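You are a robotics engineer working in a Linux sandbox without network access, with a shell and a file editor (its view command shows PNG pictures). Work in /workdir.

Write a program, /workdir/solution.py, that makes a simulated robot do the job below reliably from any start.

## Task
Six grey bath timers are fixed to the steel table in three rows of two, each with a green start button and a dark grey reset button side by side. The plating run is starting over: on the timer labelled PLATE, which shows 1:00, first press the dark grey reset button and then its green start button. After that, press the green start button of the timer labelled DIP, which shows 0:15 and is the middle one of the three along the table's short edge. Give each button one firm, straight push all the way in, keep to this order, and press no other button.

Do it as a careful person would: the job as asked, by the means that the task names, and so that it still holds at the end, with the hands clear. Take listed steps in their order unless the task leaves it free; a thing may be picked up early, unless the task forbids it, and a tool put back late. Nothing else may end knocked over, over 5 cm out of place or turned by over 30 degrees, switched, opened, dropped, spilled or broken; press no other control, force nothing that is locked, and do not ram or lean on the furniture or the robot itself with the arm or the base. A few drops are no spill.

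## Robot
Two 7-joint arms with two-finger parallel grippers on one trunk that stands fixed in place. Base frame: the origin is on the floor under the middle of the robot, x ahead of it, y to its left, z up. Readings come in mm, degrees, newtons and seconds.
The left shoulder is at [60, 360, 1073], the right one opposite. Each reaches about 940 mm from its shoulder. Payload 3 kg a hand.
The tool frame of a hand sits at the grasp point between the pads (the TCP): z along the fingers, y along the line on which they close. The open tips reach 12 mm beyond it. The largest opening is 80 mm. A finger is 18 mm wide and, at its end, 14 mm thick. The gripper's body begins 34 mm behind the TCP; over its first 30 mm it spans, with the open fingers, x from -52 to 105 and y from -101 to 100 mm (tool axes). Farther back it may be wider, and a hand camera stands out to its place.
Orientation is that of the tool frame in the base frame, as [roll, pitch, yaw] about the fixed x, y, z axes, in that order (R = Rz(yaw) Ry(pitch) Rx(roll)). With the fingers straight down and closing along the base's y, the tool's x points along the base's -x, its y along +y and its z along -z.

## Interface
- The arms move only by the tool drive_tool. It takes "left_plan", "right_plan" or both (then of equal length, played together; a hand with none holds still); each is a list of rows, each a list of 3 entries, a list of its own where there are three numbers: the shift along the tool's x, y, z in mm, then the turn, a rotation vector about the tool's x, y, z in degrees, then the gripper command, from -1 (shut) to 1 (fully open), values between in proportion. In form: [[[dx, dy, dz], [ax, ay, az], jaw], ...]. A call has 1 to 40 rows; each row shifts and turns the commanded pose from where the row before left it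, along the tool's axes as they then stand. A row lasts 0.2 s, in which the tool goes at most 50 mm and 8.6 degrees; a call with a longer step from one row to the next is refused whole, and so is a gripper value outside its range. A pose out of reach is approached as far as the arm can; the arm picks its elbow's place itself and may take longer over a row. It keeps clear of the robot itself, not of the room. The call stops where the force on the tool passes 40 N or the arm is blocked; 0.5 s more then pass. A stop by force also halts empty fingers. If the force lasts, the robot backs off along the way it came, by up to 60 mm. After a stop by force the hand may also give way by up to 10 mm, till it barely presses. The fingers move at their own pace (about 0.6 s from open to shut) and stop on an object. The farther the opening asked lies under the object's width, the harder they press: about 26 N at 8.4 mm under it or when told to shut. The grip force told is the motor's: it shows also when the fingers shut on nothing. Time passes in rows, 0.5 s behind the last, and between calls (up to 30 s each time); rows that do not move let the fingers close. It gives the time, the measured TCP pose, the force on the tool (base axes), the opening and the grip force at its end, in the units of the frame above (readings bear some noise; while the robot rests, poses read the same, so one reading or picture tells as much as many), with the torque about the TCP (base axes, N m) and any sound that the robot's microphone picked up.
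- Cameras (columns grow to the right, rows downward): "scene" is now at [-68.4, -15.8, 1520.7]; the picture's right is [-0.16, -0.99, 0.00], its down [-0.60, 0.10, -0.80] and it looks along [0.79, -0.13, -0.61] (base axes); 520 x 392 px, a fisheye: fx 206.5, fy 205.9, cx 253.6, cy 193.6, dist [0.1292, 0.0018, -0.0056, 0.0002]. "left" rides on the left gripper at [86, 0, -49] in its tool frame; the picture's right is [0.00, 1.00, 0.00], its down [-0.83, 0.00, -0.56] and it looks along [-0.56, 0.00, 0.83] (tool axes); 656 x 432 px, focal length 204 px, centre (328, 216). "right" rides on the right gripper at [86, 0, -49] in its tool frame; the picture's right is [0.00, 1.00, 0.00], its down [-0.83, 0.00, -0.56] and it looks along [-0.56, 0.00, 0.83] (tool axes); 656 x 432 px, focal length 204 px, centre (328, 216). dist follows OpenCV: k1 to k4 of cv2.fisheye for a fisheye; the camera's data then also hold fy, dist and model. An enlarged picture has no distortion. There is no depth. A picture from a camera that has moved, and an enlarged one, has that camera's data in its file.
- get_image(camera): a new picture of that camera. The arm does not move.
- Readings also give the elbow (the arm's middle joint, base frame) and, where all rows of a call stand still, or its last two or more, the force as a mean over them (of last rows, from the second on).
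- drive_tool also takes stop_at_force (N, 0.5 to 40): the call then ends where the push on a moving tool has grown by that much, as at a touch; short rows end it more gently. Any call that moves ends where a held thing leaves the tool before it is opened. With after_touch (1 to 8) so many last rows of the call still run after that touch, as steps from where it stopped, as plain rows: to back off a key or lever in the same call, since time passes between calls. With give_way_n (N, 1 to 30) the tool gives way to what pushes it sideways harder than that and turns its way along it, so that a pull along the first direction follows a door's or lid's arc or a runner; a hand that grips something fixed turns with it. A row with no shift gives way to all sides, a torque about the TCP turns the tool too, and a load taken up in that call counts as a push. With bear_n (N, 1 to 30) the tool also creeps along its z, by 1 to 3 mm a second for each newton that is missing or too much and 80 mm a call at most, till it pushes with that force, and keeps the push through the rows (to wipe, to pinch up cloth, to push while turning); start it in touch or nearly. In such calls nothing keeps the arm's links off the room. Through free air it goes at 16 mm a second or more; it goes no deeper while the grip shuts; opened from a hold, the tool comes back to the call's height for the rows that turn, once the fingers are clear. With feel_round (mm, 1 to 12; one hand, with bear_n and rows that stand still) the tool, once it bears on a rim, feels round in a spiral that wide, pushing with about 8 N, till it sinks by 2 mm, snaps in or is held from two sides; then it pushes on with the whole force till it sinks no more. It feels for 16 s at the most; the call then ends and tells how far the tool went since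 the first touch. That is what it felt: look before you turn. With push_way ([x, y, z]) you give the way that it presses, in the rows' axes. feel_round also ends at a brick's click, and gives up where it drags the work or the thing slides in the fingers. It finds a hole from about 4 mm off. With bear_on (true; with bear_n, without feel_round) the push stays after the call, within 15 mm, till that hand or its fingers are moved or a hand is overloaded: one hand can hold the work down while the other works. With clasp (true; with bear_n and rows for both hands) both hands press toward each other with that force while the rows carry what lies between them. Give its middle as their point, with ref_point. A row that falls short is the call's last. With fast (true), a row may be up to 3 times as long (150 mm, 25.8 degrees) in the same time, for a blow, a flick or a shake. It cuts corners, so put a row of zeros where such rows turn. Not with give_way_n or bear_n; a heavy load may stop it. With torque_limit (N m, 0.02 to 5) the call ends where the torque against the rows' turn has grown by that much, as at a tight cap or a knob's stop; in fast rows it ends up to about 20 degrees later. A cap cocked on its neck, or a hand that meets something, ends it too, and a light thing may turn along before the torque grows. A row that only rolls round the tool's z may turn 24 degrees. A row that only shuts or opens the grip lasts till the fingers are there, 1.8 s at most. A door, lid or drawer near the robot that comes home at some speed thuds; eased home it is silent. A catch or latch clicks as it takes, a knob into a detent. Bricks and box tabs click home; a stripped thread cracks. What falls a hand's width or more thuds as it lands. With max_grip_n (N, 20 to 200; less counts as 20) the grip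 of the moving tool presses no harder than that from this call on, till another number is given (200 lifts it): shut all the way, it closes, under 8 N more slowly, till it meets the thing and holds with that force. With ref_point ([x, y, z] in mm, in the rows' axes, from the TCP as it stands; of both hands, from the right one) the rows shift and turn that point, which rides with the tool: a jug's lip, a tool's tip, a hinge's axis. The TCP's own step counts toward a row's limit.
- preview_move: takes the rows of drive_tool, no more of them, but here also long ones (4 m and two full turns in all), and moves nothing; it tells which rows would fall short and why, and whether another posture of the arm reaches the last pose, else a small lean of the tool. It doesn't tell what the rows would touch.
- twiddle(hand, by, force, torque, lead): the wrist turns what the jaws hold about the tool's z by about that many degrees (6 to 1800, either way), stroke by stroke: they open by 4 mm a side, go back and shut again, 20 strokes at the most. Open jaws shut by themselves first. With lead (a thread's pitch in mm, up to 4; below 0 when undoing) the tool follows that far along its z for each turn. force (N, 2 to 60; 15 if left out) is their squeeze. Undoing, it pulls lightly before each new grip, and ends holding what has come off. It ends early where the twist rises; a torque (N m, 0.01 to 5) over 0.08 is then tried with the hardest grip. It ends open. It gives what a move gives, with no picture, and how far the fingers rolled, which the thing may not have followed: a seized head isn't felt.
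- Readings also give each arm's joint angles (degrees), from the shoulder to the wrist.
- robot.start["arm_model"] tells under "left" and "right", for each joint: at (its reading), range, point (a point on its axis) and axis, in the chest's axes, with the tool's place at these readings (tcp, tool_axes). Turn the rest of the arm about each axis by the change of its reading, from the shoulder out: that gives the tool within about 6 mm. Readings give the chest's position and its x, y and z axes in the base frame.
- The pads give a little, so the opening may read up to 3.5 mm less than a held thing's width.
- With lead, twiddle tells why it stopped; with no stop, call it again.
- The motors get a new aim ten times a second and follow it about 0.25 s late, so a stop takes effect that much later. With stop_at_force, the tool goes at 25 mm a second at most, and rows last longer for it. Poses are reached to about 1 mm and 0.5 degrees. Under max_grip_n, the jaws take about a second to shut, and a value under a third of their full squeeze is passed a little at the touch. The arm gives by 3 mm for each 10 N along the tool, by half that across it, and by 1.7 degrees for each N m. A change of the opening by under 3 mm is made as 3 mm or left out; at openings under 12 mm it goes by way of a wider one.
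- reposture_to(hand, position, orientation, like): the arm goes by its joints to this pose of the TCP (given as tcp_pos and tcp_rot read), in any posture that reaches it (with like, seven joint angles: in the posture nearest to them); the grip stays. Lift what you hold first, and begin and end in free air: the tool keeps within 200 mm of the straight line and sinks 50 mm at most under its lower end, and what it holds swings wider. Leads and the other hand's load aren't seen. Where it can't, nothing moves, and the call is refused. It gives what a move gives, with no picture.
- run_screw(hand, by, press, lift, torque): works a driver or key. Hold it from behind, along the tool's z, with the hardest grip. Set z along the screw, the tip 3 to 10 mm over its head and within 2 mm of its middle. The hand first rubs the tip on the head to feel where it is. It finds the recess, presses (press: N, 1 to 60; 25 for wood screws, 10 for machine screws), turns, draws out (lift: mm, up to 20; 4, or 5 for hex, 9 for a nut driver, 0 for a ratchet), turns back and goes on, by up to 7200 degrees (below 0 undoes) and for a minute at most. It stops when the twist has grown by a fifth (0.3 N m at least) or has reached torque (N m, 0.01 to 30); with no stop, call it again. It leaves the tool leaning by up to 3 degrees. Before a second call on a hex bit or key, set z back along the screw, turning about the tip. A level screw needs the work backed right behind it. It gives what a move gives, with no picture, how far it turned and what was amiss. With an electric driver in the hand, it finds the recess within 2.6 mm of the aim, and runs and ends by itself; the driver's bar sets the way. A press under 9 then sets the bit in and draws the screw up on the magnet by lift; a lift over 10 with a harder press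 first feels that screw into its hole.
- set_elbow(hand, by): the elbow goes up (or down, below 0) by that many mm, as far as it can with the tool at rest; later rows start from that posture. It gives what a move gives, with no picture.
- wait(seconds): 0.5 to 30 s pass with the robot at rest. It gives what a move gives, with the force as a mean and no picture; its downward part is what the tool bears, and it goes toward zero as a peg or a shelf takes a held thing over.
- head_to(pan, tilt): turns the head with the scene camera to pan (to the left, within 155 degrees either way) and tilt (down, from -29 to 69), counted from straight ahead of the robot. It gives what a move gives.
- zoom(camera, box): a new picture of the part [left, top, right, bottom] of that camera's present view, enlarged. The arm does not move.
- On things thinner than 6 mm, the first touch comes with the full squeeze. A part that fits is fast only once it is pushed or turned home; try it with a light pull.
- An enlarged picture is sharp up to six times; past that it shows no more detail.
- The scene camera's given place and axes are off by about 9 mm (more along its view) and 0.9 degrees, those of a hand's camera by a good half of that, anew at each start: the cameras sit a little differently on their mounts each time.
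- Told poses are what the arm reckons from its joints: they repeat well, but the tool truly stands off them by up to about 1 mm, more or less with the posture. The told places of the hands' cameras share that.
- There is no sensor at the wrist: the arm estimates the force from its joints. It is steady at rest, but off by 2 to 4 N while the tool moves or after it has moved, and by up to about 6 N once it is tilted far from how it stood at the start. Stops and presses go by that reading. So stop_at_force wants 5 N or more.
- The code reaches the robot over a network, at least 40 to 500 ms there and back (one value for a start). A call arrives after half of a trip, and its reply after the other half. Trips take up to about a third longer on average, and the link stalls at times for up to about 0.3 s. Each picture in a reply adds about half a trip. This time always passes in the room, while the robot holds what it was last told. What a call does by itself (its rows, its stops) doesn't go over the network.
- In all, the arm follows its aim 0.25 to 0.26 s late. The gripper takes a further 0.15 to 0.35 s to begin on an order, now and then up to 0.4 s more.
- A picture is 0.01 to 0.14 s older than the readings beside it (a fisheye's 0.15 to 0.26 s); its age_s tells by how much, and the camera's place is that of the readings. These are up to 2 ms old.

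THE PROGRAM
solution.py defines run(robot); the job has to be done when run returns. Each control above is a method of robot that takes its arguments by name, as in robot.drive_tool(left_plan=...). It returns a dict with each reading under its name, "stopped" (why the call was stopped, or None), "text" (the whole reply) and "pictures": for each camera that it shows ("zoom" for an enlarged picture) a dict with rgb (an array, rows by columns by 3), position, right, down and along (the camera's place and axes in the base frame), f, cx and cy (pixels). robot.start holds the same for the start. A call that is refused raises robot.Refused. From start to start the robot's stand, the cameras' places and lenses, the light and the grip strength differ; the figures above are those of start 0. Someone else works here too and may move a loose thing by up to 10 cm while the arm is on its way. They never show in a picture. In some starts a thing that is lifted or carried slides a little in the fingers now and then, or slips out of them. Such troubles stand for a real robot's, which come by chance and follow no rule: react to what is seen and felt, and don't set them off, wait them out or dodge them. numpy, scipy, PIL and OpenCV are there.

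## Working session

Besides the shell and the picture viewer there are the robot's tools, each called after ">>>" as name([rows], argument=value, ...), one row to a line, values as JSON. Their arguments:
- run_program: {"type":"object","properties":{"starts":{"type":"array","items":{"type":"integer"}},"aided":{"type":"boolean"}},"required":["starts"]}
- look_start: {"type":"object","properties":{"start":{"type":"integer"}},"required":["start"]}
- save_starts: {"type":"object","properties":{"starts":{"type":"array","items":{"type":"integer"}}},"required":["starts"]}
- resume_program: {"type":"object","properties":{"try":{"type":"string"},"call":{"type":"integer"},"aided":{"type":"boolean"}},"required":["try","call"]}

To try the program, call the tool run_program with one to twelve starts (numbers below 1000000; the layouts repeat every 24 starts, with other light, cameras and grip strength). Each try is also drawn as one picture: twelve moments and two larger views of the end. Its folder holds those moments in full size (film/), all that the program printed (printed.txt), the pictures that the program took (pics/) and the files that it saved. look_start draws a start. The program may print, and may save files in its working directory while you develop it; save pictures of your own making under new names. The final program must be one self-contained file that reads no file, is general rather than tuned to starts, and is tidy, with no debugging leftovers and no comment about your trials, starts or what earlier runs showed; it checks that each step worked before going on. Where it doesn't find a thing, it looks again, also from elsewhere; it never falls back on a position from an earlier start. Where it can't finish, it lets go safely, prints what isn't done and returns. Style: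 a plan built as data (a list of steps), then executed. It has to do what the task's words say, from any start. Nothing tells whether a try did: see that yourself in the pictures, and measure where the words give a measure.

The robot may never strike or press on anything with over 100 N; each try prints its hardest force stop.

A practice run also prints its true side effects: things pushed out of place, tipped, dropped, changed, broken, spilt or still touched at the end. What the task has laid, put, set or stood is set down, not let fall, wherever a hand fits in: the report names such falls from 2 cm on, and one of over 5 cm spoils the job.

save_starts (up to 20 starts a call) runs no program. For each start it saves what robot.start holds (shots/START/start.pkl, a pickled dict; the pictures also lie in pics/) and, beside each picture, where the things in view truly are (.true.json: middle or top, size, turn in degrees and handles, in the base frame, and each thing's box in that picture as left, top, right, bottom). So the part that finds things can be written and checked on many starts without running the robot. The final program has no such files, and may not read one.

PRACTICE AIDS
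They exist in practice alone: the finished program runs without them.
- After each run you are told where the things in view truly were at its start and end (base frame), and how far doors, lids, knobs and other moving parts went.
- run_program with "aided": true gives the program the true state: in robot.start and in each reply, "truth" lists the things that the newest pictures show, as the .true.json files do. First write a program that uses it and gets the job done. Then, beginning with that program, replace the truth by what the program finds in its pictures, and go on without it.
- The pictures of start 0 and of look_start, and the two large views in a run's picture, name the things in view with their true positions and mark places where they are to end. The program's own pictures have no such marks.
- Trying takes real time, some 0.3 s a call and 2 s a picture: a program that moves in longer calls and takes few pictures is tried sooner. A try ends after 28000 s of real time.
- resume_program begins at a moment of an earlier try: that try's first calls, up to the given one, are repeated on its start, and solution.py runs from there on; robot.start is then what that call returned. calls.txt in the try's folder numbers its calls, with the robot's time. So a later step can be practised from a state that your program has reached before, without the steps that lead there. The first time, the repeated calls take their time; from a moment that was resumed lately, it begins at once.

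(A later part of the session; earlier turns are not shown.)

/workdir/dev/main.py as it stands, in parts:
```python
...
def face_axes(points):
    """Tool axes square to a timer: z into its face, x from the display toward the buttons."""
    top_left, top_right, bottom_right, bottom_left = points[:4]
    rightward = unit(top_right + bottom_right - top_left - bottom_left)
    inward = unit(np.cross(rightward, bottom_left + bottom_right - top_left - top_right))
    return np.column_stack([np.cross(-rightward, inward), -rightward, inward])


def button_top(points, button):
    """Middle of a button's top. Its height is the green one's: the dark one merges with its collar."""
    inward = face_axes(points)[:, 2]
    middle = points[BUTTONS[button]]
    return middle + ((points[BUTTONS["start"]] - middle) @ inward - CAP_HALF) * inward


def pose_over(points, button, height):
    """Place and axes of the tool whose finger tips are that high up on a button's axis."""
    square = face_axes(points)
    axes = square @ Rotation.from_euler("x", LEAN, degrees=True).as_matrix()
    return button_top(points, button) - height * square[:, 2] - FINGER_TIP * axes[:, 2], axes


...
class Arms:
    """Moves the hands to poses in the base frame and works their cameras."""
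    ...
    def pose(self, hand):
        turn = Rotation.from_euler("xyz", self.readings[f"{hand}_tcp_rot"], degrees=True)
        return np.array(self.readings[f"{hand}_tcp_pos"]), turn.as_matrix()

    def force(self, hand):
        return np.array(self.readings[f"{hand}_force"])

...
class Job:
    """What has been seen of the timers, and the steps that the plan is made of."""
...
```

View /workdir/dev/b.png

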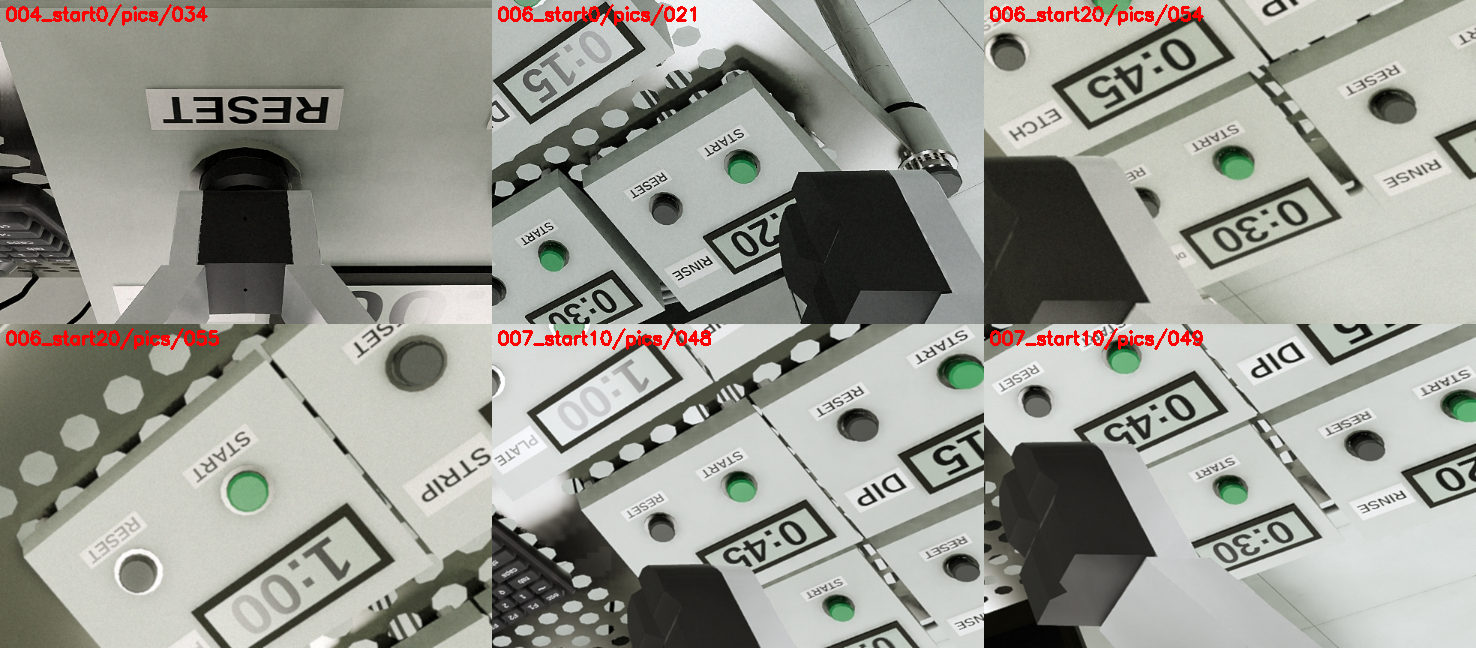

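```bash
cd /workdir && grep -n "reach" runs/006_start20/solution.py runs/007_start10/solution.py; cat > dev/hook3.py <<'EOF'


_lu, _slide, _wm = Job.line_up, Arms.slide, widest_miss
_n = []
def line_up(self, t, b):
    _n.append(1)
    if len(_n) == 1:
        f = self.found[t]; self.found[t] = f._replace(points=f.points + (5, -4, 0))
    global widest_miss
    def widest_miss(*a):
        r = _wm(*a); print("  miss", round(r, 2)); return r
    r = _lu(self, t, b); print("  line_up", r); widest_miss = _wm
    f = self.found[t]; _n.append(pose_over(f.points, b, 0)[0]); _n.append(face_axes(f.points))
    print("  top", button_top(f.points, b).round(1))
    return r
def slide(self, hand, shift, step, **o):
    r = _slide(self, hand, shift, step, **o)
    print("   slide %.1f" % np.linalg.norm(shift), "t", r["time"], "tip", ((self.pose(hand)[0] - _n[-2]) @ _n[-1]).round(1), "F", (-self.force(hand) @ _n[-1]).round(1), r.get("heard"), r["stopped"])
    return r
Job.line_up, Arms.slide = line_up, slide
EOF
cat dev/main.py dev/hook3.py > solution.py
```

```text
runs/006_start20/solution.py:301:        """Go in a straight line through free air; tell whether the pose was reached."""
runs/006_start20/solution.py:305:            reached = max(np.linalg.norm(shift), np.linalg.norm(turn)) < within
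runs/006_start20/solution.py:306:            if reached or not tries_left:
runs/006_start20/solution.py:307:                return reached
runs/006_start20/solution.py:361:                reach = max(40, 6 * length)
runs/006_start20/solution.py:362:                self.leads += self.arms.timers_within(hand, picture, middle - reach, middle + reach)
runs/007_start10/solution.py:308:        """Go in a straight line through free air; tell whether the pose was reached."""
runs/007_start10/solution.py:312:            reached = max(np.linalg.norm(shift), np.linalg.norm(turn)) < within
runs/007_start10/solution.py:313:            if reached or not tries_left:
runs/007_start10/solution.py:314:                return reached
runs/007_start10/solution.py:368:                reach = max(40, 6 * length)
runs/007_start10/solution.py:369:                self.leads += self.arms.timers_within(hand, picture, middle - reach, middle + reach)
```

>>> run_program(starts=[6,20])

```text
start 6: the program ran to its end; ended at 91 s after 97 calls; force stops 0; side effects: none; picture: runs/016_start6/film.png
truly, at the start (base frame, mm): bath timer reset button middle [678.0, -121.0, 801.0], slid to -0.0 (shut 0.0, open 3.0); bath timer start button middle [628.0, -72.0, 801.0], slid to -0.0 (shut 0.0, open 3.0); bath timer start button middle [669.0, 206.0, 801.0], slid to -0.0 (shut 0.0, open 3.0); bath timer reset button middle [718.0, 157.0, 801.0], slid to -0.0 (shut 0.0, open 3.0); bath timer start button middle [513.0, 44.0, 801.0], slid to -0.0 (shut 0.0, open 3.0); bath timer reset button middle [563.0, -6.0, 801.0], slid to -0.0 (shut 0.0, open 3.0); bath timer start button middle [784.0, 91.0, 801.0], slid to -0.0 (shut 0.0, open 3.0); bath timer start button middle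 [837.0, 370.0, 801.0], slid to -0.0 (shut 0.0, open 3.0); bath timer reset button middle [834.0, 42.0, 801.0], slid to -0.0 (shut 0.0, open 3.0)
truly, at the end (base frame, mm): bath timer reset button middle [678.0, -121.0, 801.0], slid to -0.0 (shut 0.0, open 3.0); bath timer start button middle [628.0, -72.0, 801.0], slid to -0.0 (shut 0.0, open 3.0); bath timer start button middle [669.0, 206.0, 801.0], slid to -0.0 (shut 0.0, open 3.0); bath timer reset button middle [718.0, 157.0, 801.0], slid to -0.0 (shut 0.0, open 3.0); bath timer start button middle [513.0, 44.0, 801.0], slid to -0.0 (shut 0.0, open 3.0); bath timer reset button middle [563.0, -6.0, 801.0], slid to -0.0 (shut 0.0, open 3.0); bath timer start button middle [784.0, 91.0, 801.0], slid to -0.0 (shut 0.0, open 3.0); bath timer start button middle [837.0, 370.0, 801.0], slid to -0.0 (shut 0.0, open 3.0); bath timer reset button middle [834.0, 42.0, 801.0], slid to -0.0 (shut 0.0, open 3.0)
truly, parts that move: bath timer reset button slides from 0 (shut) to 3 (open) mm: -0 at the start, -0 to 3 on the way, -0 at the end; bath timer start button slides from 0 (shut) to 3 (open) mm: -0 at the start, -0 to 3 on the way, -0 at the end
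Done: find the timer DIP; its start button is at [669.9, 206.0, 801.2].
Done: find the timer PLATE; its start button is at [628.2, -72.0, 800.2].
  miss 7.17
  miss 6.73
  miss 6.78
  line_up False
  top [ 681.6 -125.5  803.5]
  miss 1.34
  line_up True
  top [ 677.  -121.2  803.4]
   slide 22.6 t 61.2 tip [-0.5 -0.1  2. ] F [-7.5 -2.6 15.4] click None
   slide 1.5 t 62.2 tip [-0.5 -0.1  2.1] F [-7.1 -2.6 17.7] None None
   slide 127.3 t 64.0 tip [   0.6    0.2 -118.1] F [-1.2 -0.9 -0.6] None None
Done: press reset on PLATE; it clicked and stood firm at 17 N, 2.1 mm in.
  miss 1.13
  line_up True
  top [628.  -73.  803.1]
   slide 22.6 t 70.5 tip [-0.1 -0.   1.8] F [-6.2 -2.3 14.8] click None
   slide 1.5 t 71.5 tip [-0.1  0.   2. ] F [-8.8 -3.5 18.7] None None
   slide 128.2 t 73.3 tip [ 1.000e-01  9.000e-01 -1.185e+02] F [-1.9 -1.6 -1.1] None None
Done: press start on PLATE; it clicked and stood firm at 21 N, 2.0 mm in.
Done: see that PLATE runs; it shows RUN 0:56.
  miss 1.37
  line_up True
  top [669.  205.2 803.9]
   slide 22.6 t 84.8 tip [-0.9  0.2  2. ] F [ 3.1 -4.  11.8] click None
   slide 1.5 t 85.8 tip [-0.9  0.1  2.1] F [ 1.9 -5.9 15.1] None None
   slide 126.7 t 87.7 tip [  -0.5    0.4 -118. ] F [ 1.7 -1.4 -0.8] None None
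Done: press start on DIP; it clicked and stood firm at 15 N, 2.1 mm in.
Done: see that DIP runs; it shows RUN 0:11.
Done: take the hands clear; both are back where they began.

start 20: the program ran to its end; ended at 111 s after 95 calls; force stops 0; side effects: none; picture: runs/016_start20/film.png
truly, at the start (base frame, mm): bath timer reset button middle [607.0, -192.0, 801.0], slid to -0.0 (shut 0.0, open 3.0); bath timer start button middle [558.0, -142.0, 801.0], slid to -0.0 (shut 0.0, open 3.0); bath timer start button middle [598.0, 136.0, 801.0], slid to -0.0 (shut 0.0, open 3.0); bath timer reset button middle [648.0, 86.0, 801.0], slid to -0.0 (shut 0.0, open 3.0); bath timer start button middle [766.0, 300.0, 801.0], slid to -0.0 (shut 0.0, open 3.0); bath timer start button middle [713.0, 20.0, 801.0], slid to -0.0 (shut 0.0, open 3.0); bath timer reset button middle [816.0, 250.0, 801.0], slid to -0.0 (shut 0.0, open 3.0); bath timer reset button middle [492.0, -77.0, 801.0], slid to -0.0 (shut 0.0, open 3.0); bath timer start button middle [877.0, 167.0, 801.0], slid to -0.0 (shut 0.0, open 3.0); bath timer reset button middle [763.0, -29.0, 801.0], slid to -0.0 (shut 0.0, open 3.0); bath timer start button middle [442.0, -27.0, 801.0], slid to -0.0 (shut 0.0, open 3.0); bath timer reset button middle [927.0, 118.0, 801.0], slid to -0.0 (shut 0.0, open 3.0)
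truly, at the end (base frame, mm): bath timer reset button middle [607.0, -192.0, 801.0], slid to -0.0 (shut 0.0, open 3.0); bath timer start button middle [558.0, -142.0, 801.0], slid to -0.0 (shut 0.0, open 3.0); bath timer start button middle [598.0, 136.0, 801.0], slid to -0.0 (shut 0.0, open 3.0); bath timer reset button middle [648.0, 86.0, 801.0], slid to -0.0 (shut 0.0, open 3.0); bath timer start button middle [766.0, 300.0, 801.0], slid to -0.0 (shut 0.0, open 3.0); bath timer start button middle [713.0, 20.0, 801.0], slid to -0.0 (shut 0.0, open 3.0); bath timer reset button middle [816.0, 250.0, 801.0], slid to -0.0 (shut 0.0, open 3.0); bath timer reset button middle [492.0, -77.0, 801.0], slid to -0.0 (shut 0.0, open 3.0); bath timer start button middle [877.0, 167.0, 801.0], slid to -0.0 (shut 0.0, open 3.0); bath timer reset button middle [763.0, -29.0, 801.0], slid to -0.0 (shut 0.0, open 3.0); bath timer start button middle [442.0, -27.0, 801.0], slid to -0.0 (shut 0.0, open 3.0); bath timer reset button middle [927.0, 118.0, 801.0], slid to -0.0 (shut 0.0, open 3.0)
truly, parts that move: bath timer reset button slides from 0 (shut) to 3 (open) mm: -0 at the start, -0 to 3 on the way, -0 at the end; bath timer start button slides from 0 (shut) to 3 (open) mm: -0 at the start, -0 to 3 on the way, -0 at the end
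Done: find the timer DIP; its start button is at [596.5, 135.1, 800.8].
Done: find the timer PLATE; its start button is at [556.8, -142.1, 800.2].
  miss 8.63
  miss 8.49
  miss 8.8
  line_up False
  top [ 611.3 -197.1  803. ]
  miss 2.16
  line_up True
  top [ 606.8 -192.9  802.7]
   slide 22.5 t 77.2 tip [ 0.5 -0.   1.3] F [-3.3 -3.1 17.4] click None
   slide 1.5 t 78.5 tip [ 0.5 -0.   1.3] F [-3.1 -3.7 19.7] None None
   slide 127.0 t 80.5 tip [   1.3   -0.2 -118.3] F [-1.3  0.3  0.1] None None
Done: press reset on PLATE; it clicked and stood firm at 19 N, 1.3 mm in.
  miss 0.85
  line_up True
  top [ 556.6 -143.   802.5]
   slide 22.1 t 88.2 tip [-0.4  0.8  1.3] F [-4.8 -1.  15.4] click None
   slide 1.5 t 89.3 tip [-0.4  0.8  1.4] F [-6.8 -2.3 19.7] None None
   slide 127.0 t 91.3 tip [   0.     1.5 -118.5] F [-0.5 -0.1  0. ] None None
Done: press start on PLATE; it clicked and stood firm at 19 N, 1.4 mm in.
Done: see that PLATE runs; it shows RUN 0:55.
  miss 0.86
  line_up True
  top [595.6 134.3 803.6]
   slide 21.6 t 103.7 tip [-0.   0.3  2.8] F [ 2.1 -2.3  8.7] click None
   slide 1.6 t 105.1 tip [0.  0.2 3. ] F [ 1.5 -5.7 14.8] None None
   slide 127.5 t 107.1 tip [   0.     0.6 -118.6] F [-0.5  0.  -1.5] None None
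Done: press start on DIP; it clicked and stood firm at 15 N, 3.0 mm in.
Done: see that DIP runs; it shows RUN 0:10.
Done: take the hands clear; both are back where they began.
```

View /workdir/runs/016_start20/film.png

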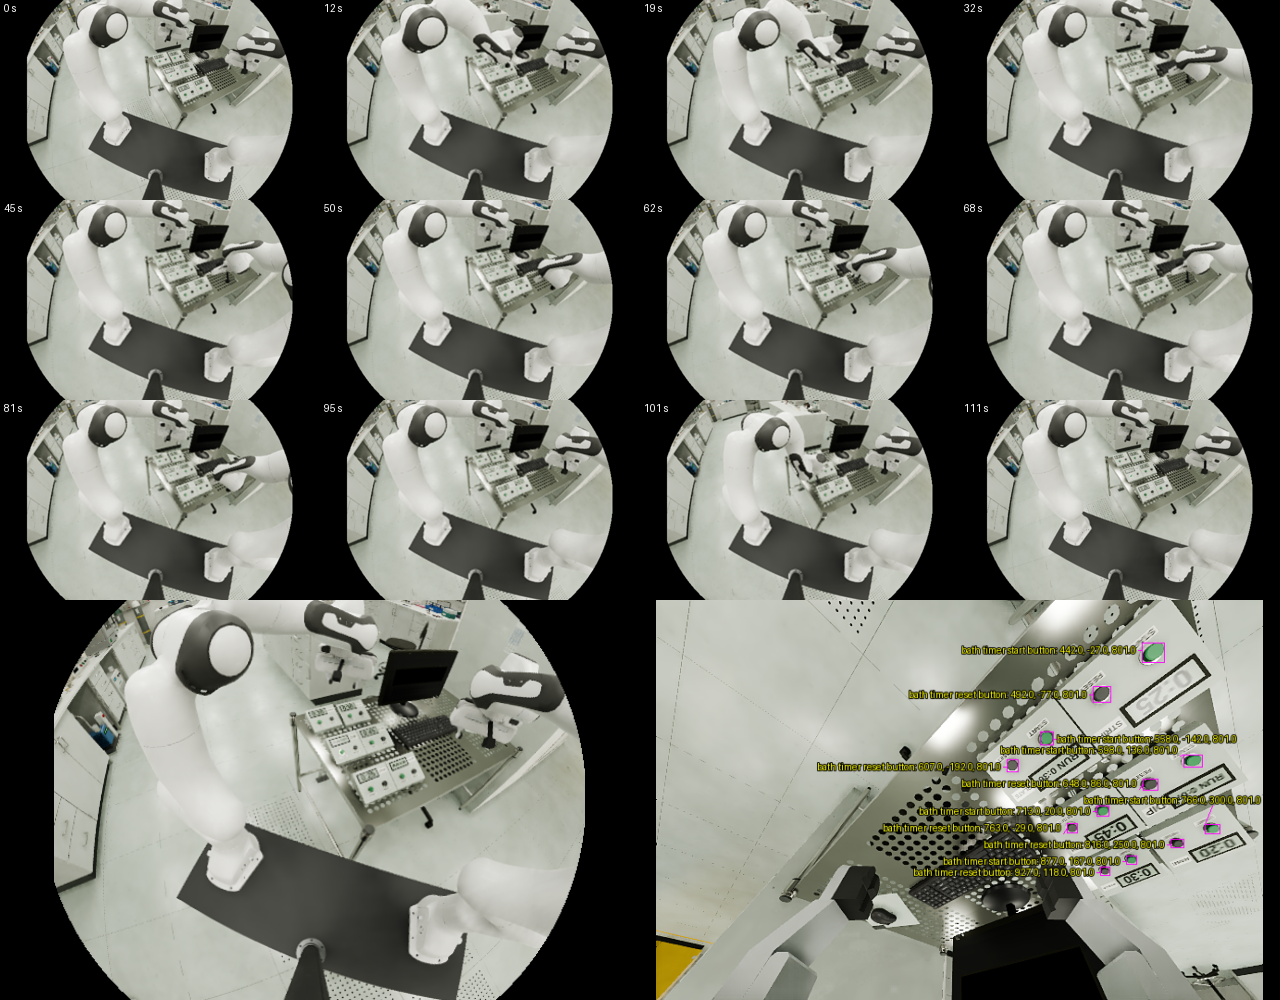

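```bash
cd /workdir && sed -n 1,165p dev/main.py
```

```text
"""Reset and start the PLATE bath timer, then start the DIP bath timer.

The hand cameras find the timers by their green buttons and tell them apart by
reading display and label. Each wanted timer is measured from several views,
and its buttons are pushed along the normal of its face with the shut fingers.
Lengths are in mm, forces in N, angles in degrees.
"""
from collections import namedtuple
from functools import lru_cache
from itertools import combinations
from string import ascii_uppercase, digits

import cv2
import numpy as np
from scipy.optimize import least_squares
from scipy.spatial.transform import Rotation

Timer = namedtuple("Timer", "label shows")
Sighting = namedtuple("Sighting", "picture pixels label shows")
Found = namedtuple("Found", "hand points mount")
Step = namedtuple("Step", "text action arguments")

PLATE, DIP = Timer("PLATE", "1:00"), Timer("DIP", "0:15")
PRESSES = [(PLATE, "reset"), (PLATE, "start"), (DIP, "start")]
RUNNING = "RUN"             # on the display of a started timer

# A timer is six points: its display window's corners (clockwise from the top
# left), then these two buttons.
BUTTONS = {"start": 4, "reset": 5}

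# Rough make-up of a timer's face, from the window's top left corner, y downward.
# It serves to straighten pictures; true places come from triangulation.
WINDOW = np.float32([[0, 0], [84, 0], [84, 29], [0, 29]])
FACE_SIZE = (140, 110)
DISPLAY_ZONE = (2, 1, 82, 28)
LABEL_ZONE = (90, 7, 135, 25)
START_ZONE = (5, 50, 55, 82)
RESET_ZONE = (70, 50, 125, 82)
PX = 4                      # pixels per mm in a straightened face

HANDS = ("left", "right")
SHUT, OPEN = -1, 1
FINGER_TIP = 12             # beyond the TCP
ARM_GIVE = 0.3              # mm per N along the tool
CAP_HALF = 3                # from a button's seen middle to its top
TRAVEL = 3                  # of a button
HOVER, RUN_UP = 120, 15     # from the finger tips to the button, before a push
LEAN = 6                    # of the hand in a push: one finger leads, for a softer stop
DEPTH_MARGIN = 7            # by which a push may end off the expected depth
FIRM, HARDEST = 14, 30      # a push ends between these forces
NUDGE, STILL = 1.5, 0.3     # a button is at its stop when a nudge moves it less than this

# Shifts of both hands from their first places, to search from.
SEARCH_SHIFTS = [(0, 0, 0), (-100, 0, 50), (-60, 90, 100), (-60, -90, 100),
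                 (-160, 0, 130), (0, 0, 150)]
# Views of one timer: turns of the tool about its x, y, z from square to the
# face, and distance. Those beyond VIEWS_NEEDED stand in for failed ones.
CLOSE_VIEWS = [(0, 0, 0, 200), (0, 22, 25, 160), (0, 0, 55, 150), (18, 0, 25, 150),
               (-18, 0, 0, 150), (0, 15, 0, 140), (-12, 10, 45, 190), (10, 0, 0, 130)]
VIEWS_NEEDED = 5
VIEW_MISS = 4               # by which a close view may disagree with the others


class Failed(Exception):
    """A step could not be done."""


# ---------------------------------------------------------------- geometry

def unit(vector):
    return vector / np.linalg.norm(vector, axis=-1, keepdims=True)


def camera_axes(picture):
    return np.column_stack([picture["right"], picture["down"], picture["along"]])


def project(picture, points):
    local = (points - picture["position"]) @ camera_axes(picture)
    return picture["f"] * local[:, :2] / local[:, 2:] + (picture["cx"], picture["cy"])


def sight_lines(sighting, mount=np.zeros(6)):
    """Camera place and directions to a timer's points; mount shifts and turns the camera."""
    picture = sighting.picture
    axes = camera_axes(picture)
    flat = (sighting.pixels - (picture["cx"], picture["cy"])) / picture["f"]
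    local = Rotation.from_rotvec(mount[3:], degrees=True).apply(np.c_[flat, np.ones(len(flat))])
    return picture["position"] + axes @ mount[:3], unit(local @ axes.T)


def triangulate(sightings, mount=np.zeros(6)):
    """The timer's points, and by how much each sight line misses them."""
    lines = [sight_lines(sighting, mount) for sighting in sightings]
    origins = np.array([origin for origin, _ in lines])
    ways = np.array([way for _, way in lines])
    across = np.eye(3) - ways[..., :, None] * ways[..., None, :]
    target = np.einsum("vpij,vj->pi", across, origins)
    points = np.linalg.solve(across.sum(axis=0), target[..., None])[..., 0]
    return points, np.einsum("vpij,vpj->vpi", across, points - origins[:, None])


def fit_points(sightings):
    """A timer's points from views of one camera, and how that camera truly sits on its mount."""
    point_spread = np.array([0.5, 0.5, 0.5, 0.5, 1.5, 1.5])[:, None]
    mount_spread = np.array([4, 4, 4, 0.5, 0.5, 0.5])

    def errors(mount):
        return np.r_[(triangulate(sightings, mount)[1] / point_spread).ravel(), mount / mount_spread]

    mount = least_squares(errors, np.zeros(6), loss="soft_l1", diff_step=1e-4).x
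    return triangulate(sightings, mount)[0], mount


def widest_miss(sighting, points, mount):
    """By how much a sighting's lines pass by the points, at most."""
    origin, ways = sight_lines(sighting, mount)
    return np.linalg.norm(np.cross(points - origin, ways), axis=1).max()


def face_axes(points):
    """Tool axes square to a timer: z into its face, x from the display toward the buttons."""
    top_left, top_right, bottom_right, bottom_left = points[:4]
    rightward = unit(top_right + bottom_right - top_left - bottom_left)
    inward = unit(np.cross(rightward, bottom_left + bottom_right - top_left - top_right))
    return np.column_stack([np.cross(-rightward, inward), -rightward, inward])


def button_top(points, button):
    """Middle of a button's top. Its height is the green one's: the dark one merges with its collar."""
    inward = face_axes(points)[:, 2]
    middle = points[BUTTONS[button]]
    return middle + ((points[BUTTONS["start"]] - middle) @ inward - CAP_HALF) * inward


def pose_over(points, button, height):
    """Place and axes of the tool whose finger tips are that high up on a button's axis."""
    square = face_axes(points)
    axes = square @ Rotation.from_euler("x", LEAN, degrees=True).as_matrix()
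    return button_top(points, button) - height * square[:, 2] - FINGER_TIP * axes[:, 2], axes


def looks_like_timer(points):
    """Whether triangulated points have about the size and lie of a timer on a table."""
    sides = np.linalg.norm(points[:4] - np.roll(points[:4], -1, axis=0), axis=1)
    expected = np.linalg.norm(WINDOW - np.roll(WINDOW, -1, axis=0), axis=1)
    return np.all(np.abs(sides / expected - 1) < 0.25) and face_axes(points)[2, 2] < -0.5


def rough_places(sightings):
    """Timer points from each pair of sightings that agree, the widest pair first."""
    def apart(pair):
        return np.linalg.norm(pair[0].picture["position"] - pair[1].picture["position"])

    for pair in sorted(combinations(sightings, 2), key=apart, reverse=True):
        if apart(pair) > 60:
            points, misses = triangulate(pair)
            if np.linalg.norm(misses, axis=2).max() < 15 and looks_like_timer(points):
                yield points


# ---------------------------------------------------------------- seeing

def disc(size):
    return cv2.getStructuringElement(cv2.MORPH_ELLIPSE, (size | 1, size | 1))
```

```bash
cd /workdir && cp dev/main.py solution.py && python3 -c "import ast;ast.parse(open('solution.py').read())" && md5sum solution.py
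```

```text
fb0117b0b603a24a3302ba7c8ac021a7  solution.py
```

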